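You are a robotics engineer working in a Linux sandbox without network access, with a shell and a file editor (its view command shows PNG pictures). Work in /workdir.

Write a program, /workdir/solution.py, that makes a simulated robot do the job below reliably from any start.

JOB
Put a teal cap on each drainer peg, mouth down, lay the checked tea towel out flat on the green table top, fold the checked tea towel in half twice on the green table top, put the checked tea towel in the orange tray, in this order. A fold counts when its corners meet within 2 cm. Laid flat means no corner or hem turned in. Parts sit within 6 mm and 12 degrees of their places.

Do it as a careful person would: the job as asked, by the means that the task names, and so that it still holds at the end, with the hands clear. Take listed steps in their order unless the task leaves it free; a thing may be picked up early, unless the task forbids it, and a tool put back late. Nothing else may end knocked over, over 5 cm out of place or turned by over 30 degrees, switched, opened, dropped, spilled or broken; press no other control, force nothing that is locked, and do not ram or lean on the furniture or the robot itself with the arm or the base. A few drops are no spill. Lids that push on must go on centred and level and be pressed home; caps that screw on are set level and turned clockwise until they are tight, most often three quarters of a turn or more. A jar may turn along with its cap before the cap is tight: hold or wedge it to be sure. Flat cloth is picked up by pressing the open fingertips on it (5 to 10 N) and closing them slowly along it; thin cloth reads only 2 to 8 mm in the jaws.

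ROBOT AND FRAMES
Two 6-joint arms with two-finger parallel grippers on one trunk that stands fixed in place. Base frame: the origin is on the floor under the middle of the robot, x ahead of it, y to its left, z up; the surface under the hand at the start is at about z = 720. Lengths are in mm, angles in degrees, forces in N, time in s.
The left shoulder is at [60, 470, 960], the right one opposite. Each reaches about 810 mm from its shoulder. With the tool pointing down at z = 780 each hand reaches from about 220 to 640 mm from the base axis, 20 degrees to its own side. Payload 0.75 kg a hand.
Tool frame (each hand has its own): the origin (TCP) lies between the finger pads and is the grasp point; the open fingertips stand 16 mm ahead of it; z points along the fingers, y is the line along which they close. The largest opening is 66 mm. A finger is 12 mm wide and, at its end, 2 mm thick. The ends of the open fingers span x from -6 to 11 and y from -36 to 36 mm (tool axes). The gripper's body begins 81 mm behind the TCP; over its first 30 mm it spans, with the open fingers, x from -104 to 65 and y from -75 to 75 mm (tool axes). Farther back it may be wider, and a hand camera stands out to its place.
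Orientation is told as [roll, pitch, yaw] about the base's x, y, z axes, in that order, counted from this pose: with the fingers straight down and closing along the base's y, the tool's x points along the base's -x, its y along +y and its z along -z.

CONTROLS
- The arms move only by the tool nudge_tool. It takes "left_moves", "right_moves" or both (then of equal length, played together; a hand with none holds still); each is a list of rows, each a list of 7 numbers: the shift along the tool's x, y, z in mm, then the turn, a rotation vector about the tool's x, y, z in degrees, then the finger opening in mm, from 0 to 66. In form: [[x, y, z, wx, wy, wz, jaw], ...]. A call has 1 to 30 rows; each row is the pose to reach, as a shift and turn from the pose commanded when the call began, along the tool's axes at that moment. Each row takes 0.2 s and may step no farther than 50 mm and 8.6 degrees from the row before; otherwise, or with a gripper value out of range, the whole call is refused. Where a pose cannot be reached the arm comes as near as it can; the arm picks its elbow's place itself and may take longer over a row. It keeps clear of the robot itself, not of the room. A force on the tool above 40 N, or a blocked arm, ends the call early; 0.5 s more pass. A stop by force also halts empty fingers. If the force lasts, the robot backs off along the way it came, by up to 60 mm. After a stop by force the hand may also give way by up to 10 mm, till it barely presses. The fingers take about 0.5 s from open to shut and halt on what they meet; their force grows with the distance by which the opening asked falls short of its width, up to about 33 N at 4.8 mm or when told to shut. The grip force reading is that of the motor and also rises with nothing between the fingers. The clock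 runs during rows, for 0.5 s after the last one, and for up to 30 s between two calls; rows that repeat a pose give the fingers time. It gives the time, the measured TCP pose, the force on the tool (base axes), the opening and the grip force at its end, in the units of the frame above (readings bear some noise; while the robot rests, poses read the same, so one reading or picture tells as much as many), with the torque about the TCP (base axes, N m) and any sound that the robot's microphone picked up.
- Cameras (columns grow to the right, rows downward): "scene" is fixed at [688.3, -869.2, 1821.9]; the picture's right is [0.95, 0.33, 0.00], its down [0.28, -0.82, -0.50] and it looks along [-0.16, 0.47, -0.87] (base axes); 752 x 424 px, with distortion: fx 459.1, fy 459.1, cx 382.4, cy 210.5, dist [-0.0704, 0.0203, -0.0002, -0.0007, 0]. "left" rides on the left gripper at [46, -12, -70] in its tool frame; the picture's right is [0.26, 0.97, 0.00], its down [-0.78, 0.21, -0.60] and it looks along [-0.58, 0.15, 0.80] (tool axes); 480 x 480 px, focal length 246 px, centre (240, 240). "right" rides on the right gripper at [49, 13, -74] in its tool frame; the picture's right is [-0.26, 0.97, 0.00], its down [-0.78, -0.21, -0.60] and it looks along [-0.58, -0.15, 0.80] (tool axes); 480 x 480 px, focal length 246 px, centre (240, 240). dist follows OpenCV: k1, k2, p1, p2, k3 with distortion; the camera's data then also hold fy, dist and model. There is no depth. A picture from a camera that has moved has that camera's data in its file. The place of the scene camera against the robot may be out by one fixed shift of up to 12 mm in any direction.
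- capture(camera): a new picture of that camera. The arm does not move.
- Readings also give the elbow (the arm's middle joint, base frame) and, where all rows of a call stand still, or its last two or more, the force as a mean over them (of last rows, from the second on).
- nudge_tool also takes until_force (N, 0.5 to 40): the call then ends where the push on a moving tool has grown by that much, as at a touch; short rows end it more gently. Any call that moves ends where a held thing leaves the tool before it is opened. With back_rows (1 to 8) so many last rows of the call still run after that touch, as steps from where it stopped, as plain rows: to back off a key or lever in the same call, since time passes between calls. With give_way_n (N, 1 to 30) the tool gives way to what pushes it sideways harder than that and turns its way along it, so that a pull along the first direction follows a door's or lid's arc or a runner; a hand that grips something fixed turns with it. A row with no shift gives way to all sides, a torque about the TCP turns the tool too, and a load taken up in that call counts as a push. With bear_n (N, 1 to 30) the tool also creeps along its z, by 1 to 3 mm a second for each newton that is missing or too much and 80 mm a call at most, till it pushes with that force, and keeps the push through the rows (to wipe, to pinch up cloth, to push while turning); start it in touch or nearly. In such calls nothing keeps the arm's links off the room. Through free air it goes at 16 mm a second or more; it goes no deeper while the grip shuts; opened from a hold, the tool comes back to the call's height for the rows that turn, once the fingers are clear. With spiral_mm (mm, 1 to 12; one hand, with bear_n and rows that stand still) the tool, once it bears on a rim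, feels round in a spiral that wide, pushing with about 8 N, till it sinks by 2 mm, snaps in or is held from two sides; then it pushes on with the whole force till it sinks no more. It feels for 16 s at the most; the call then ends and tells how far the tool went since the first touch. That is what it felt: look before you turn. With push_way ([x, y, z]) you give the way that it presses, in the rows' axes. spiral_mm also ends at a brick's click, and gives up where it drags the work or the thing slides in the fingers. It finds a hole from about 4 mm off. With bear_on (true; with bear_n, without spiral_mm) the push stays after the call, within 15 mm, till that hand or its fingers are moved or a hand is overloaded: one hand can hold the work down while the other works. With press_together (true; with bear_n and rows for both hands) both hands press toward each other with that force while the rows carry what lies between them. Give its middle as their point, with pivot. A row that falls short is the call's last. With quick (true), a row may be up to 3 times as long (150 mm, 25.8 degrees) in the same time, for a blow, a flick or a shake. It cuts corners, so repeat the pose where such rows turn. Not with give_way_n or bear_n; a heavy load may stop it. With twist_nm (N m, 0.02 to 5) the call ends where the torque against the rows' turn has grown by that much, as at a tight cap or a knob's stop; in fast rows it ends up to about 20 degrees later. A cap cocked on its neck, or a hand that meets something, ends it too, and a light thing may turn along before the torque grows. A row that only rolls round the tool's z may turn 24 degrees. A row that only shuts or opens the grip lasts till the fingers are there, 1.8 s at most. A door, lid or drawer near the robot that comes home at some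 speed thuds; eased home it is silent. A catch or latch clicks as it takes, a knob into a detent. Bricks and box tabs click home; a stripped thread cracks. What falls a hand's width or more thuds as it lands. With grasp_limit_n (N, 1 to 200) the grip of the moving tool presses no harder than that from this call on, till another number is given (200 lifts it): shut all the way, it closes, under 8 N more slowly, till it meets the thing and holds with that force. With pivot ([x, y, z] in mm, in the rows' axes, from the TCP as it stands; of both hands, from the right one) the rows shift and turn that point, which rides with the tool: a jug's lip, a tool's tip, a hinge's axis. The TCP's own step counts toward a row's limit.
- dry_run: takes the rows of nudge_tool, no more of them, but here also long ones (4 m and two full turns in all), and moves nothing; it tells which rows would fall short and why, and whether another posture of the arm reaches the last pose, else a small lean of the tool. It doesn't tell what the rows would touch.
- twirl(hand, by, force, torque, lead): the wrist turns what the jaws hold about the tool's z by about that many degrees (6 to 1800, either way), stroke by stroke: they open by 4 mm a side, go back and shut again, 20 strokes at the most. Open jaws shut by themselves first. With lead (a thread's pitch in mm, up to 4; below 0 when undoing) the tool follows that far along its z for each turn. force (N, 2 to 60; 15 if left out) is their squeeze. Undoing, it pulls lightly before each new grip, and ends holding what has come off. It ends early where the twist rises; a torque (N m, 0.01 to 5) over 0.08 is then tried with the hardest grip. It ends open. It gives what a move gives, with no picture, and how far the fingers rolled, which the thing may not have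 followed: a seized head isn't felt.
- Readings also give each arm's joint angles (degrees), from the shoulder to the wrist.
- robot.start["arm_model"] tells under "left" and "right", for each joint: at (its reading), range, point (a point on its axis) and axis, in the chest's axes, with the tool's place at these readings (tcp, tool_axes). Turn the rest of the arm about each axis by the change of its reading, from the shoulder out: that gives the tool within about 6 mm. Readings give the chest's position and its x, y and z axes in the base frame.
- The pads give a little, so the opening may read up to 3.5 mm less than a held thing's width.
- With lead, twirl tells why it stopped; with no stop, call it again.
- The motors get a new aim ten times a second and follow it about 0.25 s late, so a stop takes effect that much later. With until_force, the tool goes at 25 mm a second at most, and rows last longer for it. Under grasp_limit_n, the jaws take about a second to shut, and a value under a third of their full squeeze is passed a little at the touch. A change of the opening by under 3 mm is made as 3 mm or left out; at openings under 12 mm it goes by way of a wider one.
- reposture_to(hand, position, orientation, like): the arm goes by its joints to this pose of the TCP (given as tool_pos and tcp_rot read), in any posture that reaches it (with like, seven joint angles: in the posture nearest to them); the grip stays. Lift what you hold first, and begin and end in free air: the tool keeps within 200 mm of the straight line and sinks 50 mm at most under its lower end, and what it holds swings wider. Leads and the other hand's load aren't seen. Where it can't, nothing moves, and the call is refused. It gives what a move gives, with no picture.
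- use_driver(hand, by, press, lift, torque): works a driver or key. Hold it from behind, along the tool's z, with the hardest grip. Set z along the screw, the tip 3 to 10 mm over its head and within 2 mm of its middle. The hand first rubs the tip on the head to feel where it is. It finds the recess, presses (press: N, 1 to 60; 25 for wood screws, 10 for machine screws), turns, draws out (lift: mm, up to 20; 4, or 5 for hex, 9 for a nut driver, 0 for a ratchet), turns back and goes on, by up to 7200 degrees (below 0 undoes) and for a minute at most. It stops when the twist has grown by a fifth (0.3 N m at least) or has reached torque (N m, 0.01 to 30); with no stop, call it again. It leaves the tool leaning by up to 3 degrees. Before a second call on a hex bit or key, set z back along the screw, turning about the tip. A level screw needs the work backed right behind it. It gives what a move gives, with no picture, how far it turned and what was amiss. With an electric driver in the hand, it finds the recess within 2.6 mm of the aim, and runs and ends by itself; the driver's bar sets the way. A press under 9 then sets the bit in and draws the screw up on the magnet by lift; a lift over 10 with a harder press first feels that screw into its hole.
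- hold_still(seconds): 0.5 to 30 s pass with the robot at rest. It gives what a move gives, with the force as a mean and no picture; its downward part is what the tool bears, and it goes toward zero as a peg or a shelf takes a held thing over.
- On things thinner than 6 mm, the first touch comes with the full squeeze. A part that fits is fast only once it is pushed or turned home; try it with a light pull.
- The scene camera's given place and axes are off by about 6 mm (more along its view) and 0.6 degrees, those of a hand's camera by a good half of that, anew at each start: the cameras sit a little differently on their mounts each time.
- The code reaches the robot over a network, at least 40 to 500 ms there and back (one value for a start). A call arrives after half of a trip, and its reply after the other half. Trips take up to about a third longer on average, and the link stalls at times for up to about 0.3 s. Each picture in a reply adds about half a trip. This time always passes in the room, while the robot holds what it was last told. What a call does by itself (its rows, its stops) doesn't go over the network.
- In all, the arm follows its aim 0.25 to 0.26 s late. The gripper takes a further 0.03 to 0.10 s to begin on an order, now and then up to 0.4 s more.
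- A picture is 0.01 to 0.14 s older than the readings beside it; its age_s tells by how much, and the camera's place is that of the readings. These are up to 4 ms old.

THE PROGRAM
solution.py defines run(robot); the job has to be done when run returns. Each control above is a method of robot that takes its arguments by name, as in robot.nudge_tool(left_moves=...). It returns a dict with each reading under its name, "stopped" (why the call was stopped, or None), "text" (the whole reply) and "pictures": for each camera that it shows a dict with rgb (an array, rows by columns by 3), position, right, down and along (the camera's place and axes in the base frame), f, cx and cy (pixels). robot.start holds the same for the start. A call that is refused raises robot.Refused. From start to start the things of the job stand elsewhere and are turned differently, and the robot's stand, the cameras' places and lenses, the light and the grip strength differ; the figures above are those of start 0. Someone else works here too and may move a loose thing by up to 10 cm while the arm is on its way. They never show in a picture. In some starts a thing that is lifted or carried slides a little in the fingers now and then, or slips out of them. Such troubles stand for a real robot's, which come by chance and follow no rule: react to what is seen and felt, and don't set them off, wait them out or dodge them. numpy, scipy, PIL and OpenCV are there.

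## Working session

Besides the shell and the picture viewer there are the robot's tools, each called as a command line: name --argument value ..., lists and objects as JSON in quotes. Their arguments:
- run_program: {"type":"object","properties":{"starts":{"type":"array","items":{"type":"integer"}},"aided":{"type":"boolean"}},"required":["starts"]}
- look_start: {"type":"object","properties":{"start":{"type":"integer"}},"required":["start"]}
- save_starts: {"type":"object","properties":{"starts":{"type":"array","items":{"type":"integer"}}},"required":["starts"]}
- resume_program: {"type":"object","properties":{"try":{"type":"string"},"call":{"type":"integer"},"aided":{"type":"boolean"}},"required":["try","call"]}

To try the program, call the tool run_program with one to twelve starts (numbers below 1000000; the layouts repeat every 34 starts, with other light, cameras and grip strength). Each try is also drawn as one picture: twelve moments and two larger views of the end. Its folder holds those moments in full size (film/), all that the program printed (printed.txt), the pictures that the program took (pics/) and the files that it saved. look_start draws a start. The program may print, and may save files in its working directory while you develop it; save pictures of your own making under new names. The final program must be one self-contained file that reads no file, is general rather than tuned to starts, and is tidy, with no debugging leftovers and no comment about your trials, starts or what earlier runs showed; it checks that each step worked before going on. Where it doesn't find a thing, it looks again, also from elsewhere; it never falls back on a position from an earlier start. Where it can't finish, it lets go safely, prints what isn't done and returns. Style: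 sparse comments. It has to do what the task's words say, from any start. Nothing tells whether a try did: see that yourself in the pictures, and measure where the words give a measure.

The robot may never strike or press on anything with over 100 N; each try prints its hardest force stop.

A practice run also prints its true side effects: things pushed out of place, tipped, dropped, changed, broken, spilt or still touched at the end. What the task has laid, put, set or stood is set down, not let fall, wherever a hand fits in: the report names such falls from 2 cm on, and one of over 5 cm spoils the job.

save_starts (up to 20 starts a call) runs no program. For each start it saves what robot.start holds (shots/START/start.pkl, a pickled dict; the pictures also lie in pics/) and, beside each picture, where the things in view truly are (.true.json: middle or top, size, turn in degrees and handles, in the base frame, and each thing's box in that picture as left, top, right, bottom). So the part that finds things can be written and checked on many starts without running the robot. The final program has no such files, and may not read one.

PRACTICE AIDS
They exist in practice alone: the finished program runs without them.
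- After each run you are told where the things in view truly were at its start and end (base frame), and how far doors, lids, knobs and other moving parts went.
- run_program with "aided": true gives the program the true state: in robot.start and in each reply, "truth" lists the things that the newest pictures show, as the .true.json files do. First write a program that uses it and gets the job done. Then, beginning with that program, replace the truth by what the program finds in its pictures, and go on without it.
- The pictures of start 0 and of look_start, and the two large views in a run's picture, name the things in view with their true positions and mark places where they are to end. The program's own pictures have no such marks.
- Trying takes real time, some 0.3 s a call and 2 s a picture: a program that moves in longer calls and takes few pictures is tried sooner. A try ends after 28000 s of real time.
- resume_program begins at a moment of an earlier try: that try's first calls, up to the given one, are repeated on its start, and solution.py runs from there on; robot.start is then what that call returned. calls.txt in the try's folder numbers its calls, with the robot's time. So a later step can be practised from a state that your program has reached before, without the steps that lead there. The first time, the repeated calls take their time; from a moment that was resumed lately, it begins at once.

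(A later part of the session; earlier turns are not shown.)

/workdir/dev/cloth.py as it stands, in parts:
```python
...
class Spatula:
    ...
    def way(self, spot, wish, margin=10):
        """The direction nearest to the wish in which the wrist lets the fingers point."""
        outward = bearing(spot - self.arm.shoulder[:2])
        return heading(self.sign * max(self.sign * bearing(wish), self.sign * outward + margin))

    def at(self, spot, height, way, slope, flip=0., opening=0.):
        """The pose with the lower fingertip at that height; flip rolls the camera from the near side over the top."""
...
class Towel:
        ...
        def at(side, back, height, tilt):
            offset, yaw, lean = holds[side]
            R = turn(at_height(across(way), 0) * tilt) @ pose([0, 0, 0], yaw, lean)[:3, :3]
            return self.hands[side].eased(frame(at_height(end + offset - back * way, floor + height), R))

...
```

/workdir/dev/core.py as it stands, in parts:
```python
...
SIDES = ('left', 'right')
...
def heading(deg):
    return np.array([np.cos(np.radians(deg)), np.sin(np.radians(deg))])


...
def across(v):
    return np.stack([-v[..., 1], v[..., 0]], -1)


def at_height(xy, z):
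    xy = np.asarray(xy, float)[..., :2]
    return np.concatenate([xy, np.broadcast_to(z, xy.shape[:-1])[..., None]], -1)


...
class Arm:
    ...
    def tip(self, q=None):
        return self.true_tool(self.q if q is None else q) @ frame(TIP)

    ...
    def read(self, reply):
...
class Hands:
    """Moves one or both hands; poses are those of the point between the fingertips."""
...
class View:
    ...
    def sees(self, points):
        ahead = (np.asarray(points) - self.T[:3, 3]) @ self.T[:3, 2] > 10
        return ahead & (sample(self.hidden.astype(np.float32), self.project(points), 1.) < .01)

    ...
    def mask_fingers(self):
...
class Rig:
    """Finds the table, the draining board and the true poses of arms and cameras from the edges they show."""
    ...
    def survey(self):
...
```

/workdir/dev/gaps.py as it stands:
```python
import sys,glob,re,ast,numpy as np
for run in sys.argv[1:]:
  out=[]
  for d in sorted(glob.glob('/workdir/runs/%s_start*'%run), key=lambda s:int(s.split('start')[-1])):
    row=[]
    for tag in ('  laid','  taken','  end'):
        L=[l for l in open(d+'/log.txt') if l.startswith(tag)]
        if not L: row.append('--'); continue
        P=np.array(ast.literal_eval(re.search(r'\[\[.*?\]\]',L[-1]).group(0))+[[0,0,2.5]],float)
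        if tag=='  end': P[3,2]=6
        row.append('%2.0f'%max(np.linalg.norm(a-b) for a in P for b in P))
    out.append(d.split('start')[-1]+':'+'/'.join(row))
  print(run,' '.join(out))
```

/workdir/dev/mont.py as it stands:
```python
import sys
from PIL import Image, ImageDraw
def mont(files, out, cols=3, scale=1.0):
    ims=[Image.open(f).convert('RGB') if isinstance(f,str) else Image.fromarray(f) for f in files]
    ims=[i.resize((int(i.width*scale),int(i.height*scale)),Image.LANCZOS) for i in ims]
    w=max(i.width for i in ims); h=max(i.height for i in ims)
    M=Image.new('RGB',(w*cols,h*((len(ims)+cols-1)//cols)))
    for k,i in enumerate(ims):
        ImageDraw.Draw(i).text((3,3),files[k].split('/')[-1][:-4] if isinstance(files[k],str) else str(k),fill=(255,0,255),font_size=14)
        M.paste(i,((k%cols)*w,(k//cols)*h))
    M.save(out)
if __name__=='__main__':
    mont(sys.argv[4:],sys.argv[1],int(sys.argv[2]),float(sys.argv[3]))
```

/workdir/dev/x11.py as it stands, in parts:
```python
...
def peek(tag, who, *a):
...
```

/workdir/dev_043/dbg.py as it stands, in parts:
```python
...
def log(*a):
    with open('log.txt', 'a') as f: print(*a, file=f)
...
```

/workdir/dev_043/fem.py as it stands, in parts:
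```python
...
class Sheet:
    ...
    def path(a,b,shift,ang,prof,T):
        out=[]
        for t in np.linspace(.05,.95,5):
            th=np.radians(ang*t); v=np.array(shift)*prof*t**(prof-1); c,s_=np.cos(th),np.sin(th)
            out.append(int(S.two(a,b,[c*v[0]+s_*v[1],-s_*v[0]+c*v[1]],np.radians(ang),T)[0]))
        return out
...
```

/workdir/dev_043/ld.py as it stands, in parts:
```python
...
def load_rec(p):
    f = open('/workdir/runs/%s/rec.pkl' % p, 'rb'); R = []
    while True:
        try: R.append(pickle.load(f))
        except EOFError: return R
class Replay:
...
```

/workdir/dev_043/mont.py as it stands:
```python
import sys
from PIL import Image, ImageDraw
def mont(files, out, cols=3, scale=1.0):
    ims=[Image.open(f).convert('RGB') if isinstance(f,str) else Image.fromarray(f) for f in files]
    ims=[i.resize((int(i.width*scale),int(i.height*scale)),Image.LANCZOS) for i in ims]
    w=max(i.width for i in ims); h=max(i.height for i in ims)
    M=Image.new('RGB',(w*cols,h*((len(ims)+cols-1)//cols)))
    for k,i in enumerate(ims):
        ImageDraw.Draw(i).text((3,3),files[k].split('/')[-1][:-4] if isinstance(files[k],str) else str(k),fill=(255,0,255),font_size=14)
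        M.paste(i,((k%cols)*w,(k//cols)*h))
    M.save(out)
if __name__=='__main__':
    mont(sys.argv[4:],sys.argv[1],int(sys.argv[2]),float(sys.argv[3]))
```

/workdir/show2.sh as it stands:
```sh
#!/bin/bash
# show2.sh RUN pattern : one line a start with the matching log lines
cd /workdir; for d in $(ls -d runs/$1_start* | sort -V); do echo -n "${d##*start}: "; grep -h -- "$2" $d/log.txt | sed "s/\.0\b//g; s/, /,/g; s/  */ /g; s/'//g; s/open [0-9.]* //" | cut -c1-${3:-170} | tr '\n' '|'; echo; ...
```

```bash
cd /workdir; python3 dev/gaps.py 061; ./show2.sh 061 "high g\| down \|laid\|taken\|  end\|TROUBLE\|MOVED" 62
```

```text
061 224:20/19/19 225:18/18/14 226:17/16/21 227:20/21/29 228:21/19/32 229:18/18/16 230:17/17/28 231:17/16/28 232:14/13/17 233:19/17/15 234:23/23/14 235:16/12/13
224:  high guess [-3,-2] found None end None| down [[-1,-16,28],[-20,-16,32],[-14,1,1]] tip [-37,-29] swing| laid [[3,-10,2],[-13,-6,4],[-14,1,1]]| taken [[4,-9,2],[-11,-6,4],[-13,0,1]] 3 [-88,546]| end [[-12,1,9],[-19,-3,8],[-15,2,5]] 65.4 [-75,103] 1.0679457|
225:  high guess [-1,-5] found None end None| down [[1,-18,32],[-20,-15,33],[-12,-1,1]] tip [-32,-32] swing| laid [[4,-10,3],[-13,-5,4],[-12,-1,1]]| taken [[4,-8,3],[-13,-5,4],[-13,-1,1]] 3.2 [-80,538]| end [[-10,-1,10],[-12,-7,8],[-12,-2,5]] 66 [-77,98] 1.0758810|
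226:  high guess [3,-3] found None end None| down [[2,-17,34],[-17,-14,32],[-12,1,1]] tip [-35,-31] swing | laid [[2,-5,3],[-15,-5,4],[-12,1,1]]| taken [[1,-2,2],[-15,-3,4],[-12,1,1]] 8.3 [-133,589]| end [[4,-1,8],[-1,-5,7],[-17,2,5]] 65.9 [-78,85] 1.0373732126|
227: TROUBLE 230 line 1346,in lead | line 341,in drag | line 268,in| high guess [3,6] found [-4,-2] end None| down [[-4,-13,34],[-25,-12,35],[-13,-1,1]] tip [-30,-32] swin| laid [[-6,1,5],[-20,3,3],[-13,-1,1]]| taken [[-8,5,5],[-20,6,3],[-13,0,1]] 2.6 [-84,542]| end [[-24,10,9],[-28,5,8],[-15,1,5]] 65.8 [-85,90] 1.03829592|
228:  high guess [2,4] found None end None| down [[0,-16,35],[-23,-13,34],[-15,0,1]] tip [-27,-31] swing | laid [[4,-5,6],[-16,0,4],[-15,1,1]]| taken [[2,-3,4],[-17,1,4],[-16,0,1]] 3.2 [-130,595]| end [[-19,5,9],[-32,4,8],[-18,2,5]] 66 [-81,95] 1.05355141208|
229:  high guess [-1,-6] found [-4,-1] end [-10,-154]| down [[0,-15,29],[-19,-11,32],[-14,-1,1]] tip [-32,-30] swing| laid [[1,-6,3],[-16,0,5],[-14,-1,1]]| taken [[1,-4,3],[-16,0,5],[-13,-1,1]] 3.2 [-76,550]| end [[-12,3,10],[-16,-1,8],[-14,1,5]] 65.9 [-77,103] 1.066223|
230:  high guess [-2,-2] found None end None| down [[-3,-17,35],[-25,-13,35],[-14,1,1]] tip [-35,-32] swing| laid [[0,-5,4],[-17,-2,4],[-14,1,1]]| taken [[-1,-3,3],[-17,-1,4],[-13,0,1]] 2.9 [-78,535]| end [[-25,5,10],[-28,-1,8],[-15,1,5]] 65.9 [-80,92] 1.0604409|
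231:  high guess [-6,13] found None end None| down [[-4,-14,32],[-25,-12,31],[-15,1,1]] tip [-35,-30] swing| laid [[1,-5,4],[-15,0,4],[-15,0,1]]| taken [[1,-3,4],[-15,0,4],[-14,0,1]] 3.1 [-81,534]| end [[-17,5,8],[-28,2,8],[-17,1,5]] 65.9 [-75,98] 1.014489980|
232:  high guess [3,-4] found [-4,1] end None| down [[-2,-12,30],[-20,-12,35],[-13,-1,1]] tip [-33,-31] swin| laid [[1,-3,4],[-12,1,4],[-13,-1,1]]| taken [[-3,2,6],[-12,3,4],[-13,-1,1]] 5.6 [-137,592]| end [[-13,10,10],[-13,4,8],[-16,1,5]] 66 [-72,89] 1.029991524|
233:  high guess [0,-1] found None end None| down [[1,-20,36],[-19,-13,35],[-13,0,1]] tip [-31,-33] swing | laid [[3,-8,4],[-11,-1,4],[-14,0,1]]| taken [[3,-6,2],[-11,2,4],[-13,1,1]] 3.2 [-120,605]| end [[-13,6,10],[-13,2,8],[-14,1,5]] 65.8 [-77,98] 1.03835743|
234:  high guess [8,6] found [-4,-10] end [-5,-159]| down [[-4,-15,27],[-24,-15,31],[-12,1,1]] tip [-37,-32] swing| laid [[-3,-6,3],[-22,-5,5],[-12,0,1]]| taken [[-4,-4,4],[-22,-5,4],[-12,0,1]] 2.9 [-139,595]| end [[-9,0,10],[-13,-6,8],[-12,1,5]] 65.8 [-66,105] 0.9618954|
235:  high guess [9,-4] found None end None| down [[2,-17,31],[-12,-14,29],[-12,0,1]] tip [-32,-30] swing | laid [[3,-6,1],[-12,-3,4],[-11,-1,1]]| taken [[-2,-2,5],[-11,-3,4],[-11,-1,1]] 3.7 [-84,549]| end [[-9,5,9],[-9,-2,8],[-13,2,5]] 66 [-70,95] 1.042232823905|
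```

```bash
cd /workdir; export OMP_NUM_THREADS=1; for s in 224 230 233; do python3 dev/pics.py ls 061_start$s | tr ' ' '\n' | tail -48 | tr '\n' ' '; echo; grep -n "lifted" runs/061_start$s/log.txt; done; grep -h -A3 -B12 TROUBLE runs/061_start227/log.txt | cut -c1-400
```

```text
190l 191r 193l 194r 201r 203r 206r 215l 218l 220l 222l 225l 228l 230l 233l 234r 236l 237r 239l 245l 247l 249l 253s 254l 255r 257r 258s 260s 261l 262r 264s 265l 266r 273s 274l 275r 278r 283r 285r 288r 289s 292r 294r 298r 299s 300r 303r 305r 
25:  lifted [[7, -3, 55], [20, -8, 66]] flap 30.3 [28, 7, -18] 230
206l 207r 209l 210r 215r 217r 220r 226l 229l 231l 233l 236l 239l 241l 244l 245r 247l 248r 250l 256l 258l 260l 264s 265l 266r 268r 269s 271s 272l 273r 275s 276l 277r 284s 285l 286r 289r 296r 298r 301r 302s 305r 307r 311r 312s 313r 316r 318r 
26:  lifted [[6, -4, 57], [20, -8, 65]] flap 25.0 [23, 7, -23] 241
198l 199r 201l 202r 208r 210r 213r 221l 224l 226l 228l 231l 234l 236l 239l 240r 242l 243r 245l 256l 258l 260l 264s 265l 266r 268r 269s 271s 272l 273r 275s 276l 277r 284s 285l 286r 289r 296r 298r 301r 302s 305r 307r 311r 312s 313r 316r 318r 
24:  lifted [[8, 1, 57], [21, -3, 67]] flap 25.6 [23, 7, -23] 236
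181 folds 1
185 inspect strip [469, 124, 2] 89 top 15 gaps [-14, 0] [-15, -1] len 461
185 folds 1
189 inspect strip [469, 124, 2] 89 top 15 gaps [-14, 0] [-15, -1] len 461
202 inspect strip [546, 92, 2] 161 top 16 gaps [-13, 1] [-15, -1] len 460
FOUND None theta -19 corner [2, 2] bend [4, -153] [[0, 0, 1], [15, 1, 3]]
  scoop floor 0.7 miss [1.2, 1.0, 1.2] F [-3, -7, 4] [[1, 0, 1], [15, 1, 3]]
  scoop floor 0.7 miss [-2.3, -0.7, -5.6] F [4, 7, -7] [[1, 0, 1], [15, 1, 3]]
  crease [[-1, -3, 1], [13, -2, 3]] 2.0
  raised [[-1, -3, 1], [12, -2, 3]] 66.0
   !! 226 nudge_tool ['stops so far: 1, the hardest at 44 N', 'stopped in row 3 (left hand): the force on the tool passed its limit at 44 N (the readings are from after the stop); the commanded pose is now the mea']
   !! 228 nudge_tool ['stops so far: 2, the hardest at 44 N', 'stopped in row 2 (left hand): the force on the tool passed its limit at 40 N (the readings are from after the stop); the commanded pose is now the mea']
239 inspect strip [544, 90, 2] 161 top 16 gaps [-13, 0] [-14, 1] len 462
239 folds 1
243 inspect strip [544, 90, 2] 161 top 16 gaps [-13, 0] [-14, 1] len 462
```

```bash
cd /workdir && export OMP_NUM_THREADS=1; python3 dev/pics.py v/high.png 4 400 0,0,480,480 061_start224:233,234,236,237 061_start230:244,245,247,248 061_start233:239,240,242,243; grep -h -B12 -A3 "!! 226" runs/061_start227/log.txt | cut -c1-250 | tail -8; cp runs/061_start227/strip.jpg v/s227.jpg
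```

```text
  scoop floor 0.7 miss [1.2, 1.0, 1.2] F [-3, -7, 4] [[1, 0, 1], [15, 1, 3]]
  scoop floor 0.7 miss [-2.3, -0.7, -5.6] F [4, 7, -7] [[1, 0, 1], [15, 1, 3]]
  crease [[-1, -3, 1], [13, -2, 3]] 2.0
  raised [[-1, -3, 1], [12, -2, 3]] 66.0
   !! 226 nudge_tool ['stops so far: 1, the hardest at 44 N', 'stopped in row 3 (left hand): the force on the tool passed its limit at 44 N (the readings are from after the stop); the commanded pose is now the mea']
   !! 228 nudge_tool ['stops so far: 2, the hardest at 44 N', 'stopped in row 2 (left hand): the force on the tool passed its limit at 40 N (the readings are from after the stop); the commanded pose is now the mea']
239 inspect strip [544, 90, 2] 161 top 16 gaps [-13, 0] [-14, 1] len 462
```

View /workdir/v/high.png

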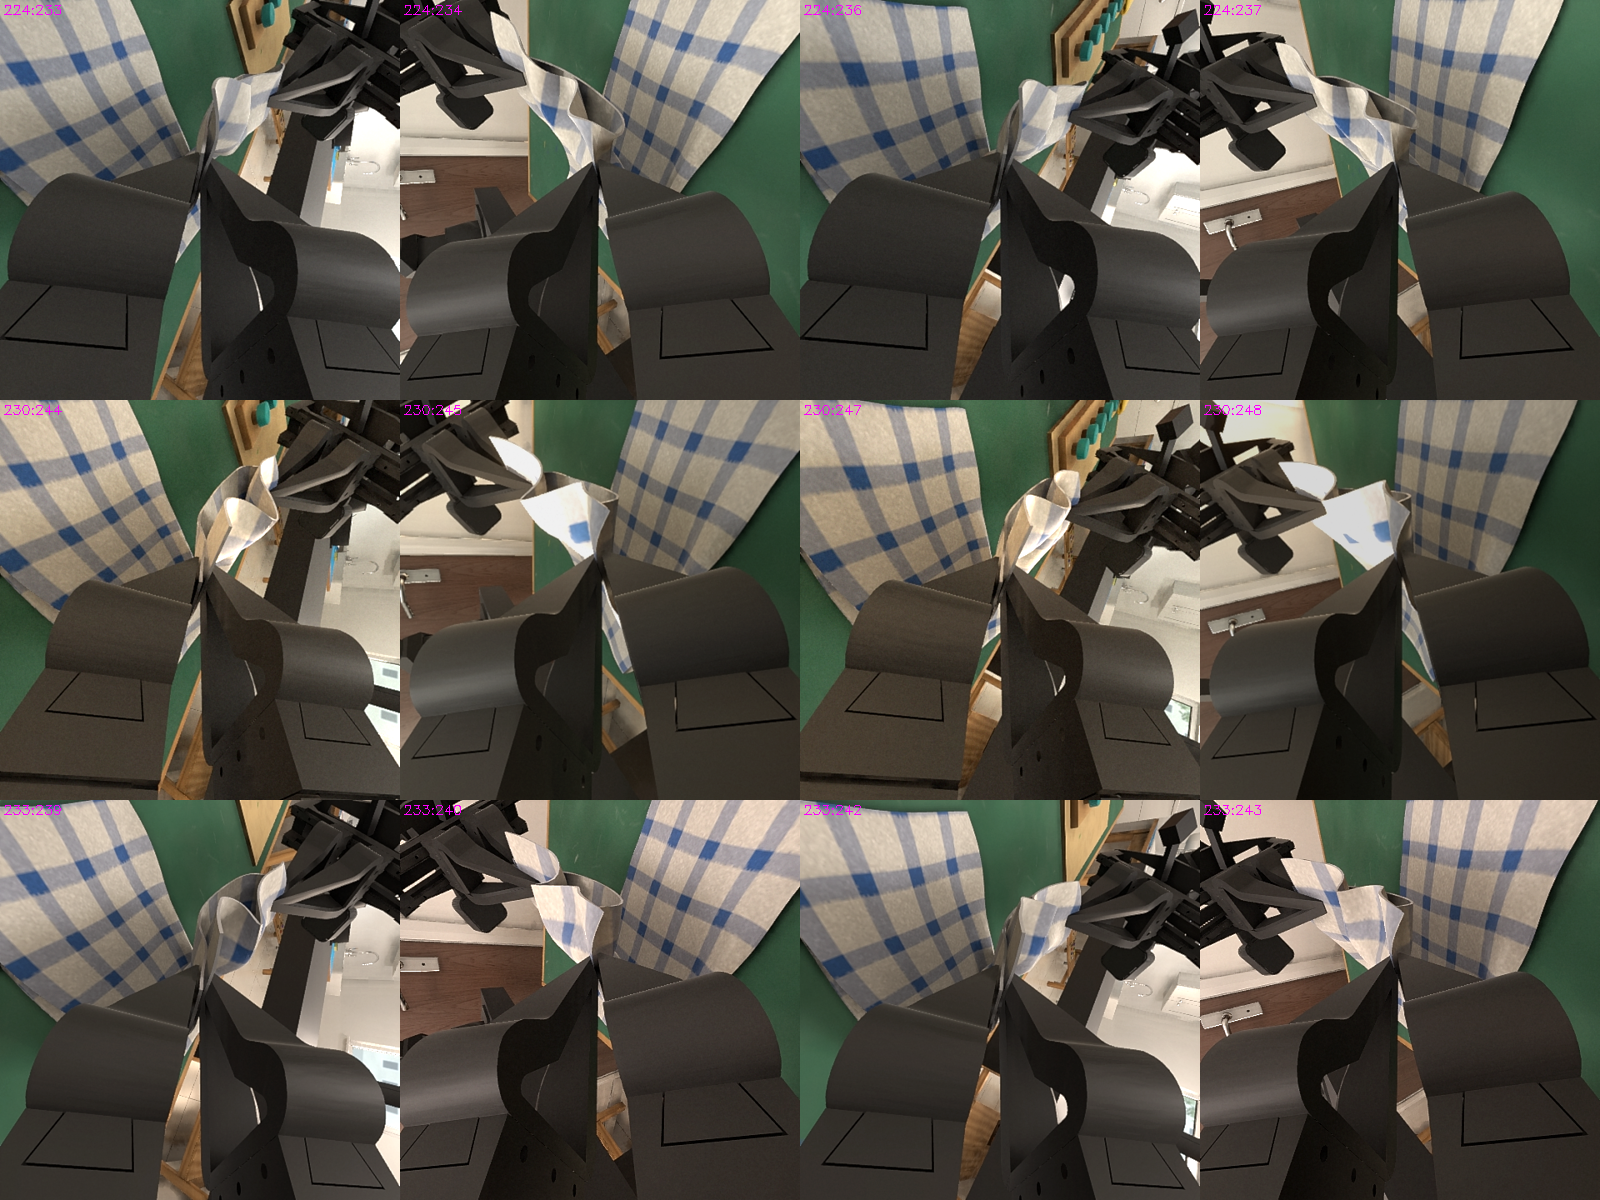

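```bash
cd /workdir && cat > dev/vis.py <<'E'
import sys; sys.path.insert(0,'/workdir/dev')
from ld import *
import itertools
src=''.join(open('/workdir/dev/'+p).read() for p in ('core.py','caps.py','cloth.py','fold.py'))+'\ndef peek(*a): pass\n'
m=type(sys)('m'); exec(compile(src,'parts','exec'),m.__dict__)
globals().update({k:v for k,v in m.__dict__.items() if not k.startswith('__')})
R=load_rec('061_start224'); r=Replay(R); H=Hands(r); rig=Rig(r,H); rig.survey(); T=Towel(H,rig)
views={s:[v for v in rig.views if v.name==s][0] for s in SIDES}
for s,v in views.items(): v.width=3; v.mask_fingers()
off={s:np.linalg.inv(H[s].tip(v.q))@v.T for s,v in views.items()}
u=heading(-19); n=across(u); c=np.array([544,90.])
corner=c-230*u+79*n; holds=np.array([corner+34*u-23*n, corner+32*u-135*n])
back=(270-holds[:,0].min())/u[0]; far=corner+(back+272)*u+19*n; end=far-153*n-4*u
print('back',back)
def margin(stop):
    a,h,slope,flip=stop; out=[]
    for hand,p in zip((T.left,T.right),holds):
        p=p+(back+a)*u
        P=hand.at(p,h,hand.way(p,hand.sign*across(u),18),slope,min(flip,174-4*hand.sign))
        v=views[hand.side]; v.T=P@off[hand.side]
        for q in (far,end):
            # largest radius round q that is seen
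            rad=-1
            for rr in range(0,60,2):
                if v.sees(at_height(q+rr*heading(np.arange(0,360,20)).T,724)).all(): rad=rr
                else: break
            out.append(rad)
    return out
for stop in [(146,122,30,138),(136,102,32,138),(136,102,32,148),(160,95,34,160)]: print(stop,margin(stop))
res=[]
for stop in itertools.product((136,150,165,180),(80,90,102),(26,30,34,38,42,46),(120,130,138,146,154,162,170)):
    M=margin(stop); res.append((min(max(M[0],M[2]),max(M[1],M[3])),stop,M))
for a in (136,150,165,180):
  for h in (80,90,102):
    print(a,h,sorted([x for x in res if x[1][:2]==(a,h)],reverse=True)[:3])
E
export OMP_NUM_THREADS=1; python3 dev/vis.py
```

```text
back -72.50572030092653
(146, 122, 30, 138) [-1, 20, 2, -1]
(136, 102, 32, 138) [-1, -1, -1, -1]
(136, 102, 32, 148) [-1, -1, -1, -1]
(160, 95, 34, 160) [-1, 0, -1, -1]
136 80 [(-1, (136, 80, 46, 170), [-1, -1, -1, -1]), (-1, (136, 80, 46, 162), [-1, -1, -1, -1]), (-1, (136, 80, 46, 154), [-1, -1, -1, -1])]
136 90 [(12, (136, 90, 26, 120), [-1, 34, 12, -1]), (0, (136, 90, 30, 120), [-1, 24, 0, -1]), (-1, (136, 90, 46, 170), [-1, -1, -1, -1])]
136 102 [(22, (136, 102, 26, 120), [-1, 44, 22, -1]), (12, (136, 102, 30, 120), [-1, 34, 12, -1]), (0, (136, 102, 34, 120), [-1, 24, 0, -1])]
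150 80 [(14, (150, 80, 26, 120), [-1, 34, 14, 2]), (6, (150, 80, 30, 120), [-1, 28, 6, 4]), (-1, (150, 80, 46, 170), [-1, -1, -1, -1])]
150 90 [(26, (150, 90, 26, 120), [-1, 46, 26, 2]), (14, (150, 90, 30, 120), [-1, 36, 14, 6]), (8, (150, 90, 26, 130), [-1, 26, 8, -1])]
150 102 [(38, (150, 102, 26, 120), [-1, 58, 38, 2]), (26, (150, 102, 30, 120), [-1, 48, 26, 6]), (16, (150, 102, 26, 130), [-1, 34, 16, -1])]
165 80 [(32, (165, 80, 26, 120), [-1, 50, 32, 16]), (22, (165, 80, 30, 120), [-1, 42, 22, 18]), (16, (165, 80, 26, 130), [-1, 32, 16, 8])]
165 90 [(44, (165, 90, 26, 120), [-1, 58, 44, 16]), (32, (165, 90, 30, 120), [-1, 52, 32, 18]), (26, (165, 90, 26, 130), [-1, 40, 26, 8])]
165 102 [(56, (165, 102, 26, 120), [-1, 58, 56, 16]), (42, (165, 102, 30, 120), [-1, 58, 42, 20]), (34, (165, 102, 26, 130), [-1, 48, 34, 6])]
180 80 [(48, (180, 80, 26, 120), [-1, 58, 48, 14]), (38, (180, 80, 30, 120), [-1, 56, 38, 18]), (34, (180, 80, 26, 130), [-1, 46, 34, 22])]
180 90 [(58, (180, 90, 26, 120), [-1, 58, 58, 12]), (48, (180, 90, 30, 120), [-1, 58, 48, 14]), (44, (180, 90, 26, 130), [-1, 56, 44, 20])]
180 102 [(58, (180, 102, 30, 120), [-1, 58, 58, 12]), (58, (180, 102, 26, 120), [-1, 58, 58, 8]), (52, (180, 102, 26, 130), [-1, 58, 52, 20])]
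```

```bash
cd /workdir && export OMP_NUM_THREADS=1; python3 - <<'E'
import sys; sys.path.insert(0,'/workdir/dev')
from ld import *
R=load_rec('061_start227')
for n in range(216,234):
    name,kw,q=R[n]
    if name=='nudge_tool' and 'left_moves' in kw and q: print(n,len(kw['left_moves']),np.round(kw['left_moves'][-1],1),q['left_tool_pos'],q['left_tcp_rot'],q['left_ft_force'],q['left_joint angles'],q['stopped'] and q['stopped'][:40])
E
grep -h "lead" runs/061_start2*/log.txt | cut -c1-120
```

```text
217 7 [ 110.1 -105.    65.6   15.2   -2.2   -2.8   66. ] [278.6, 96.5, 842.7] [-37.7, -4.3, -2.2] [1.4, -1.7, 2.7] [49.9, 15.7, 0.0, 125.1, 72.3, 22.7, -18.5] None
218 9 [  8.8  28.4  76.4  15.5  -7.3 -31.2  66. ] [272.3, 76.3, 759.4] [-50.5, 13.1, 25.6] [-1.5, 4.9, 5.1] [54.6, 34.6, 0.0, 130.4, 153.5, 37.9, -64.8] None
219 2 [ 2.5 -2.7 -2.6  0.6 -0.1 -0.1 66. ] [272.2, 73.2, 761.8] [-51.4, 12.9, 25.8] [1.7, -0.4, -0.2] [55.2, 34.7, 0.0, 130.4, 155.3, 38.6, -65.8] None
220 2 [ 0.7  3.7 -2.9  0.2 -0.1  0.1 66. ] [270.2, 75.3, 761.5] [-51.7, 13.0, 25.7] [3.3, -2.8, -1.5] [55.2, 34.6, 0.0, 131.0, 155.7, 39.5, -66.3] None
221 2 [-0.5  6.6  0.2 -0.4  0.   0.  66. ] [268.9, 76.9, 760.4] [-52.2, 12.9, 25.4] [3.5, -2.2, 4.0] [55.2, 35.0, 0.0, 131.5, 156.2, 40.8, -67.2] None
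222 8 [-5.6  3.5 12.1 -6.7 -1.5  0.7 66. ] [272.3, 75.7, 752.0] [-45.4, 11.4, 25.9] [-7.4, 13.6, 18.0] [55.4, 34.0, 0.0, 128.2, 150.8, 30.2, -62.3] None
223 4 [ -0.3  -0.1 -11.7   4.4   1.4  -0.7  66. ] [268.5, 79.2, 756.0] [-49.3, 12.8, 25.1] [1.6, -4.0, 2.3] [54.8, 34.6, 0.0, 130.7, 152.8, 37.0, -64.7] None
225 6 [ -3.4 -12.2  18.4  -2.   -1.   -0.1  66. ] [279.1, 69.8, 752.1] [-46.8, 12.2, 26.1] [-11.0, 17.6, 17.1] [54.8, 35.1, 0.0, 126.9, 150.5, 31.7, -61.7] None
226 6 [-15.4 -18.5  13.3   0.4  -1.5  -1.   66. ] [282.3, 67.0, 752.9] [-46.2, 12.3, 26.6] [0.7, 1.2, 2.0] [54.8, 35.1, 0.0, 125.9, 149.5, 30.2, -60.2] stopped in row 3 (left hand): the force 
228 6 [-45.5 -26.5   3.9   2.4  -3.8  -2.8  66. ] [286.5, 64.4, 752.2] [-46.0, 12.5, 26.9] [2.9, -3.1, -0.8] [54.5, 35.4, 0.0, 124.9, 148.6, 29.5, -59.1] stopped in row 2 (left hand): the force 
232 11 [  17.6  -81.3 -116.4    0.9   -1.8    0.5   66. ] [279.3, 100.0, 884.7] [-45.7, 10.9, 27.5] [-0.3, 0.8, -4.1] [52.6, 7.2, 0.0, 132.5, 106.7, 15.4, -16.5] None
233 30 [-64.4  27.1 -72.6 -11.2   7.6  26.6  66. ] [305.3, 192.4, 902.8] [-37.1, -0.7, 2.6] [-0.9, 0.2, -6.2] [33.5, 0.1, 0.0, 131.2, 53.1, 37.1, -4.7] None
  lead [[4, -1, 2], [3, 1, 1], [-5, 0, -3]] [[4, -4, 16], [15, -9, 24]]
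  lead [[0, -1, 1], [1, 1, 0], [-6, -5, -3]] [[6, -2, 18], [16, -7, 26]]
  lead [[0, 0, 1], [-3, 1, -1], [-2, -2, -3]] [[4, 1, 20], [14, -5, 22]]
  lead [[-3, 4, -2], [-19, 14, -2], [-34, -16, -3]] [[0, -1, 1], [15, -2, 4]]
  lead [[1, -1, 1], [0, 0, -1], [-3, -1, -3]] [[6, 1, 20], [19, -4, 27]]
  lead [[1, -1, 4], [-1, 1, 0], [-1, -1, -3]] [[7, -1, 18], [17, -3, 25]]
  lead [[0, 1, 0], [-2, 3, -1], [-4, -5, -2]] [[6, -4, 22], [17, -8, 27]]
  lead [[0, -1, 2], [-1, 1, 0], [-3, -2, -2]] [[7, 0, 20], [19, -5, 26]]
  lead [[0, -1, 2], [-1, 0, 1], [-5, -4, -2]] [[7, -1, 21], [16, -5, 26]]
  lead [[1, -1, 2], [-1, 0, 1], [-3, -2, -2]] [[9, 2, 20], [17, -1, 27]]
  lead [[-1, 0, 0], [-3, 0, -1], [-2, -3, -2]] [[2, -3, 16], [14, -7, 21]]
  lead [[0, -1, 0], [0, -1, 0], [-1, 2, -3]] [[0, -3, 16], [9, -7, 21]]
```

```bash
cd /workdir && cat > dev/tab.py <<'E'
import sys,glob,re,numpy as np
rows=[]
for run in sys.argv[1:]:
    for d in sorted(glob.glob('/workdir/runs/%s_start*'%run)):
        L=open(d+'/log.txt').read().split('\n'); g={}
        for l in L:
            for tag in ('down','open','laid','taken','rim','in','end'):
                if l.startswith('  '+tag+' '):
                    g[tag]=np.array(eval(l[l.index('[['):l.index(']]')+2])); g[tag+'_rest']=l[l.index(']]')+2:]
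            if l.startswith('  lifted'): g['flap']=re.search(r'flap (\S+)',l).group(1)
            if l.startswith('  shape'): g['shape']=l[8:]
        if 'end' in g:
            rows.append((g['laid'][1,0],run,d.split('start')[1],g))
for _,run,s,g in sorted(rows,key=lambda r:r[0]):
    print(run,s,'flap',g['flap'],'down',g['down'][:2,0],'tip',g['down_rest'].split('tip')[1].split('swing')[0].strip(),'laid',g['laid'][:2,0],g['laid'][:2,1],'w',g['taken_rest'].split()[0],'rim',g['rim'][:,0],'end',g['end'][:,0],g['end'][:2,1])
E
python3 dev/tab.py 046 059 060 061
```

```text
061 234 flap 28.6 down [ -4 -24] tip [-37, -32] laid [ -3 -22] [-6 -5] w 2.9 rim [ -4 -21 -12] end [ -9 -13 -12] [ 0 -6]
061 227 flap 19.9 down [ -4 -25] tip [-30, -32] laid [ -6 -20] [1 3] w 2.6 rim [-20 -24 -13] end [-24 -28 -15] [10  5]
046 200 flap 28.2 down [  1 -16] tip [-32, -34] laid [  2 -17] [-3 -1] w 8.3 rim [ -4 -11 -13] end [ -9  -7 -15] [11  4]
046 208 flap 32.4 down [  2 -19] tip [-30, -34] laid [  1 -17] [-8 -5] w 3.2 rim [ -6 -17 -13] end [-10 -11 -14] [ 1 -4]
059 222 flap 26.3 down [  2 -17] tip [-27, -31] laid [  3 -17] [-3  0] w 10.4 rim [  5 -13 -13] end [  6  -1 -12] [ 2 -2]
061 230 flap 25.0 down [ -3 -25] tip [-35, -32] laid [  0 -17] [-5 -2] w 2.9 rim [-18 -23 -13] end [-25 -28 -15] [ 5 -1]
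060 215 flap 31.2 down [ -1 -17] tip [-35, -33] laid [  0 -16] [-3 -2] w 7.0 rim [ -1 -12 -13] end [ -6  -7 -13] [10  2]
061 228 flap 26.0 down [  0 -23] tip [-27, -31] laid [  4 -16] [-5  0] w 3.2 rim [-12 -26 -16] end [-19 -32 -18] [5 4]
061 229 flap 29.0 down [  0 -19] tip [-32, -30] laid [  1 -16] [-6  0] w 3.2 rim [ -9 -16 -13] end [-12 -16 -14] [ 3 -1]
046 203 flap 32.9 down [  2 -18] tip [-39, -30] laid [ -2 -15] [-8 -8] w 3.4 rim [ -2 -14 -12] end [ -5  -7 -11] [-3 -8]
046 210 flap 22.6 down [ -1 -23] tip [-29, -32] laid [  2 -15] [-7 -1] w 1.7 rim [-17 -12 -14] end [-20 -11 -15] [7 0]
061 226 flap 27.2 down [  2 -17] tip [-35, -31] laid [  2 -15] [-5 -5] w 8.3 rim [  1 -15 -13] end [  4  -1 -17] [-1 -5]
061 231 flap 25.1 down [ -4 -25] tip [-35, -30] laid [  1 -15] [-5  0] w 3.1 rim [-11 -23 -14] end [-17 -28 -17] [5 2]
046 211 flap 29.7 down [  3 -18] tip [-36, -33] laid [  3 -14] [-8 -5] w 2.6 rim [ -3 -14 -12] end [ -7 -12 -12] [ 0 -5]
059 220 flap 29.8 down [  2 -18] tip [-35, -29] laid [  2 -14] [-2  3] w 3.1 rim [ -8 -13 -13] end [-11 -12 -12] [9 5]
060 212 flap 29.9 down [  1 -17] tip [-39, -30] laid [  3 -14] [-2 -1] w 3.6 rim [ -3  -9 -12] end [ -8  -8 -11] [6 0]
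046 201 flap 28.0 down [  1 -18] tip [-28, -34] laid [  4 -13] [-8 -1] w 8.8 rim [  5 -10 -14] end [  1  -6 -16] [ 1 -2]
046 209 flap 30.7 down [  3 -17] tip [-36, -33] laid [  8 -13] [-12  -4] w 3.2 rim [  8 -11 -12] end [ 14   0 -12] [6 0]
059 212 flap 31.7 down [  2 -17] tip [-41, -29] laid [  4 -13] [-5 -2] w 8.2 rim [ 11  -8 -12] end [  1  -2 -16] [9 3]
059 217 flap 32.0 down [  0 -18] tip [-33, -32] laid [  0 -13] [-2  2] w 8.3 rim [ -7 -12 -13] end [-11 -12 -15] [12  5]
060 219 flap 28.5 down [  1 -18] tip [-32, -30] laid [  3 -13] [-3  0] w 3.3 rim [ -4 -14 -12] end [ -7 -13 -12] [7 2]
061 224 flap 30.3 down [ -1 -20] tip [-37, -29] laid [  3 -13] [-10  -6] w 3.0 rim [ -5 -14 -13] end [-12 -19 -15] [ 1 -3]
061 225 flap 26.0 down [  1 -20] tip [-32, -32] laid [  4 -13] [-10  -5] w 3.2 rim [ -8 -15 -13] end [-10 -12 -12] [-1 -7]
060 216 flap 25.6 down [  1 -20] tip [-29, -35] laid [  3 -12] [-7 -1] w 2.9 rim [ -9 -11 -14] end [-11 -10 -14] [6 0]
060 220 flap 26.2 down [ -1 -21] tip [-34, -30] laid [  4 -12] [-6  0] w 2.4 rim [ -6 -12 -11] end [-11 -12 -13] [6 2]
060 223 flap 31.9 down [  1 -17] tip [-36, -36] laid [  3 -12] [-12  -6] w 3.7 rim [ -4 -11 -12] end [ -7 -10 -11] [-2 -6]
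061 232 flap 27.0 down [ -2 -20] tip [-33, -31] laid [  1 -12] [-3  1] w 5.6 rim [ -7 -12 -13] end [-13 -13 -16] [10  4]
061 235 flap 33.6 down [  2 -12] tip [-32, -30] laid [  3 -12] [-6 -3] w 3.7 rim [ -7 -11 -12] end [ -9  -9 -13] [ 5 -2]
046 204 flap 29.2 down [ -1 -18] tip [-31, -33] laid [  2 -11] [-3 -4] w 3.5 rim [ -7 -11 -13] end [-10  -9 -15] [ 6 -2]
059 218 flap 28.0 down [  2 -18] tip [-33, -32] laid [  0 -11] [-4 -6] w 3.3 rim [ -5 -10 -12] end [-8 -9 -8] [ 2 -3]
060 213 flap 28.1 down [  2 -18] tip [-33, -34] laid [  2 -11] [-5 -2] w 3.5 rim [ -8 -11 -13] end [ -9 -11 -12] [3 0]
061 233 flap 25.6 down [  1 -19] tip [-31, -33] laid [  3 -11] [-8 -1] w 3.2 rim [ -7 -11 -13] end [-13 -13 -14] [6 2]
046 205 flap 28.4 down [  1 -17] tip [-32, -28] laid [  4 -10] [-7 -6] w 4.1 rim [ -3 -10 -12] end [ -7  -9 -10] [ 3 -2]
046 206 flap 26.9 down [  1 -20] tip [-29, -34] laid [  3 -10] [-7 -6] w 2.9 rim [  0  -8 -14] end [ -5  -7 -17] [ 4 -2]
046 207 flap 24.9 down [  2 -17] tip [-32, -31] laid [  4 -10] [-4 -1] w 8.4 rim [ -3  -9 -12] end [ -9  -8 -14] [8 0]
059 216 flap 27.1 down [  4 -15] tip [-27, -33] laid [  4 -10] [-6 -2] w 8.6 rim [ -5 -10 -14] end [ -9  -8 -14] [ 8 -1]
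060 214 flap 29.7 down [  3 -17] tip [-34, -34] laid [  7 -10] [-6 -5] w 3.5 rim [ 11  -7 -14] end [  7  -1 -16] [5 0]
060 218 flap 27.4 down [  1 -19] tip [-34, -31] laid [  2 -10] [-5 -5] w 3.0 rim [ -6 -10 -13] end [-10 -11 -10] [ 3 -3]
046 202 flap 28.8 down [  0 -19] tip [-34, -33] laid [ 2 -9] [-3 -4] w 3.6 rim [  0  -8 -14] end [ -6  -9 -16] [9 2]
059 221 flap 27.4 down [  3 -16] tip [-28, -33] laid [ 4 -9] [-7 -1] w 3.2 rim [ -7 -10 -13] end [ -9 -10 -11] [7 3]
059 223 flap 28.6 down [  3 -16] tip [-31, -34] laid [ 3 -9] [-2  3] w 8.5 rim [ -3  -9 -12] end [-10 -10 -15] [19 12]
060 221 flap 35.8 down [  6 -13] tip [-32, -31] laid [ 5 -9] [-12  -7] w 3.5 rim [ -6  -9 -13] end [ -9  -8 -14] [-1 -7]
060 222 flap 29.7 down [  0 -18] tip [-33, -32] laid [ 3 -9] [-5 -1] w 4.0 rim [ -7  -9 -13] end [ -9  -8 -13] [6 1]
059 213 flap 22.6 down [  2 -17] tip [-29, -35] laid [ 7 -7] [-6  0] w 9.8 rim [ -5  -7 -12] end [-11  -8 -16] [9 1]
059 214 flap 30.5 down [ 3 -9] tip [-35, -33] laid [ 6 -7] [-4 -4] w 3.1 rim [ 13   0 -12] end [  7   3 -13] [10  5]
059 219 flap 26.1 down [  4 -16] tip [-28, -31] laid [ 8 -6] [-8 -5] w 3.5 rim [ 11  -5 -14] end [  7  -3 -16] [-1 -5]
060 217 flap 34.3 down [  3 -14] tip [-32, -33] laid [ 5 -5] [-3 -2] w 3.7 rim [ -5  -7 -12] end [-10  -9  -8] [8 2]
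059 215 flap 24.4 down [  2 -15] tip [-29, -32] laid [ 7 -3] [-2 -1] w 8.3 rim [  3  -3 -12] end [ -2  -3 -14] [7 1]
```

```bash
cd /workdir && cat > dev/tab2.py <<'E'
import sys,glob,re,numpy as np
H={'046':(8,.75),'059':(8,.75),'060':(16.5,.5),'061':(17.5,.5)}
X=[]
for run in H:
    for d in sorted(glob.glob('/workdir/runs/%s_start*'%run)):
        L=open(d+'/log.txt').read().split('\n'); g={}
        for l in L:
            for tag in ('down','open','laid','taken','rim','in','end','lifted','clamped','crease'):
                if l.startswith('  '+tag+' '):
                    g[tag]=np.array(eval(l[l.index('[['):l.index(']]')+2])); g[tag+'_rest']=l[l.index(']]')+2:]
            if l.startswith('  lifted'): g['flap']=float(re.search(r'flap (\S+)',l).group(1).replace('None','nan')); g['tf']=eval(l[l.rindex('['):l.rindex(']')+1])
            if l.startswith('  low was'): g['low']=eval(l[l.index('found')+6:l.index(' u ')])
        if 'end' in g and g['low']:
            hold=H[run][0]+H[run][1]*g['flap']
            tip=eval(g['down_rest'].split('tip')[1].split('swing')[0])
            X.append([int(run),int(d.split('start')[1]),g['flap'],hold,*g['down'][:2,0],*g['laid'][:2,0],*g['end'][:2,0],g['low'][0],tip[0],g['tf'][0],g['lifted'][1,0]-g['lifted'][0,0],g['down'][2,0],g['tf'][2]])
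X=np.array(X); np.set_printoptions(precision=2,suppress=True,linewidth=160)
low=(X[:,0]==61)|((X[:,0]==60)&(X[:,1]>=218))
def reg(y,*cols):
    A=np.c_[np.ones(len(y)),np.array(cols).T]; b=np.linalg.lstsq(A,y,rcond=None)[0]; return b,np.std(y-A@b).round(2)
f=X[:,2]-28
for name,k in (('down outer',4),('down inner',5),('laid outer',6),('laid inner',7)):
    print(name,reg(X[:,k]+X[:,3],f,low,X[:,0]==61),reg(X[:,k]+X[:,3],f,low,X[:,10],X[:,13]-13))
print('tip+hold-low',np.c_[X[:,0],X[:,1],X[:,11]+X[:,3]-X[:,10]].T[2].round(0))
print('flap vs true',reg(X[:,12],f))
print('end mean',reg(X[:,8:10].mean(1),f,X[:,3]-30,low), reg(X[:,8:10].mean(1),X[:,5]),reg(X[:,8:10].mean(1),X[:,4]),reg(X[:,8:10].mean(1),X[:,4],X[:,5],X[:,6],X[:,7]))
E
python3 dev/tab2.py
```

```text
down outer (array([30.89,  0.84,  0.28, -0.31]), np.float64(1.54)) (array([31.03,  0.84,  0.04,  0.05,  0.02]), np.float64(1.54))
down inner (array([11.85,  1.11, -0.18, -0.28]), np.float64(2.21)) (array([11.56,  1.03,  0.23,  0.18, -1.01]), np.float64(1.92))
laid outer (array([32.64,  0.64,  0.93, -0.83]), np.float64(2.3)) (array([32.8 ,  0.66,  0.33,  0.06,  0.04]), np.float64(2.31))
laid inner (array([17.92,  0.6 ,  1.55, -3.03]), np.float64(3.18)) (array([17.9 ,  0.62, -0.1 ,  0.18, -0.61]), np.float64(3.2))
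tip+hold-low [-1.  0. -0. -0. -1. -1.  1.  2. -1.  0. -1.  0. -0. -0. -1. -1.  0. -3.  1. -0.  0. -0.  2.  0.  1.  1.  0. -1.  0. -0.  0.  1.  1.  1. -1. -2. -0.  2.  0.
  0. -0.  0. -1. -1.  1.  2. -2.  0.]
flap vs true (array([27.  ,  0.88]), np.float64(2.5))
end mean (array([-8.19,  1.99, -2.17, -2.71]), np.float64(5.54)) (array([19.4 ,  1.57]), np.float64(5.05)) (array([-11.13,   2.14]), np.float64(5.45)) (array([ 5.83,  0.21,  1.37,  1.05, -0.56]), np.float64(4.64))
```

```bash
cd /workdir && cat dev/dbg.py | head -70; python3 - <<'E'
import sys; sys.path.insert(0,'/workdir/dev')
from ld import *
R=load_rec('061_start227')
print([t for t in R[-3][2].get('truth',[]) if 'towel' in t['name']])
print(sum('truth' in r[2] for r in R if r[2]), len(R))
E
```

```text
# ---- development only
import os, pickle, time, sys, traceback
np.set_printoptions(precision=1, suppress=True, linewidth=200)
import re
START = int(re.search(r'start(\d+)', os.getcwd()).group(1)) if 'start' in os.getcwd() else -1
FIRST = 0
def log(*a):
    with open('log.txt', 'a') as f: print(*a, file=f)
def load_rec(p):
    f = open(p, 'rb'); R = []
    while True:
        try: R.append(pickle.load(f))
        except EOFError: return R
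class Spy:
    def __init__(s, robot):
        s.r = robot; s.start = robot.start; s.Refused = robot.Refused; s.n = 0; s.t = 0; s.old = []; s.jump = None; s.stage = FIRST
        if type(robot).__name__ == 'Fake':
            s.old = robot.old; s.start = s.old[0][2]
        elif 'arm_model' not in robot.start or robot.start.get('time_s', 0) > 0:
            base, s.stage = [l.split() for l in open('/workdir/dev/resume.txt') if l.split()[0].endswith('start%d' % START)][-1]
            s.old = load_rec('/workdir/runs/%s/rec.pkl' % base)[:20]; s.start = s.old[0][2]; s.jump = robot.start
        s.truth = s.start.get('truth')
        s.board = next((np.array(t['centre'][:2]) for t in s.truth or [] if t['name'] == 'draining board'), None)
        s.rec = open('rec.pkl', 'wb'); pickle.dump(('start', {}, s.start), s.rec)
    def __getattr__(s, name):
        def call(**kw):
            s.n += 1
            if s.n < len(s.old):
                assert s.old[s.n][0] == name and s.old[s.n][1].get('camera') == kw.get('camera'), ('replay differs', s.n, name, s.old[s.n][0])
                q = s.old[s.n][2]
                if s.n == len(s.old) - 1: log('---- live from call', s.n + 1)
            else:
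                q = getattr(s.r, name)(**kw)
            if name == 'capture' and q.get('truth'): s.truth = q['truth']
            s.t = q.get('time_s', s.t)
            if q.get('stopped') or 'short' in q['text'] or 'sound' in q['text']:
                log('   !!', s.n, name, [l[:150] for l in q['text'].split('\n') if not l.startswith(('left_', 'right_', 'chest', 'time_s')) and 'joints allow' not in l])
            pickle.dump((name, kw, q), s.rec); s.rec.flush()
            return q
        return call
    def towel(s):
        return next((t for t in s.truth or [] if 'towel' in t['name']), None)
def save(name, im):
    cv2.imwrite(name + '.jpg', np.ascontiguousarray(im[..., ::-1]), [cv2.IMWRITE_JPEG_QUALITY, 92])
def fmt(a): return np.round(np.array(a, float), 1).tolist()
class Lab:
    def __init__(s, robot):
        s.robot = Spy(robot); s.hands = Hands(s.robot); s.rig = Rig(s.robot, s.hands)
        T = {t['name']: t for t in s.robot.truth}
        s.rig.survey()
        s.off = np.r_[s.rig.board[:2] - T['draining board']['centre'][:2], 0] + [1, 0, 0]
        s.k = 0
    def corners(s):
        return np.array(s.robot.towel()['own_corners']) + s.off
    def snap(s, cam, tag=''):
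        v = s.rig.look(cam); s.k += 1
        im = np.clip(v.rgb * (100 / v.felt_bright), 0, 255).astype(np.uint8)
        save('p%02d_%s' % (s.k, tag), im); return v
    def state(s, side, tag=''):
        a = s.hands[side]; log('   ', tag, side, 'tip', fmt(a.tip()[:3, 3]), 'miss', fmt(a.tip()[:3, 3] - a.goal[:3, 3]), 'F', fmt(a.force), 'w', a.width)
def ortho(views, lo, hi, res=1., z=722.):
    xs, ys = np.arange(hi[0], lo[0], -res), np.arange(hi[1], lo[1], -res)
    P = at_height(np.stack(np.meshgrid(xs, ys, indexing='ij'), -1), z)
    out = np.zeros(P.shape, np.float32); best = np.zeros(P.shape[:2])
    for v in views:
        uv = v.project(P).astype(np.float32)
        d = P - v.T[:3, 3]
        q = v.sees(P) * v.f[0] / norm(d) * np.abs(unit(d)[..., 2]) ** 2
[{'name': 'checked tea towel', 'centre': [563.0, -364.0, 728.0], 'corners': [[493.0, -487.0, 729.0], [647.0, -464.0, 739.0], [638.0, -246.0, 725.0], [483.0, -244.0, 726.0]], 'top_z': 754.0, 'own_corners': [[483.0, -244.0, 726.0], [478.0, -272.0, 728.0], [473.0, -268.0, 729.0], [482.0, -259.0, 725.0]], 'lies_open': 0.27}]
358 358
```

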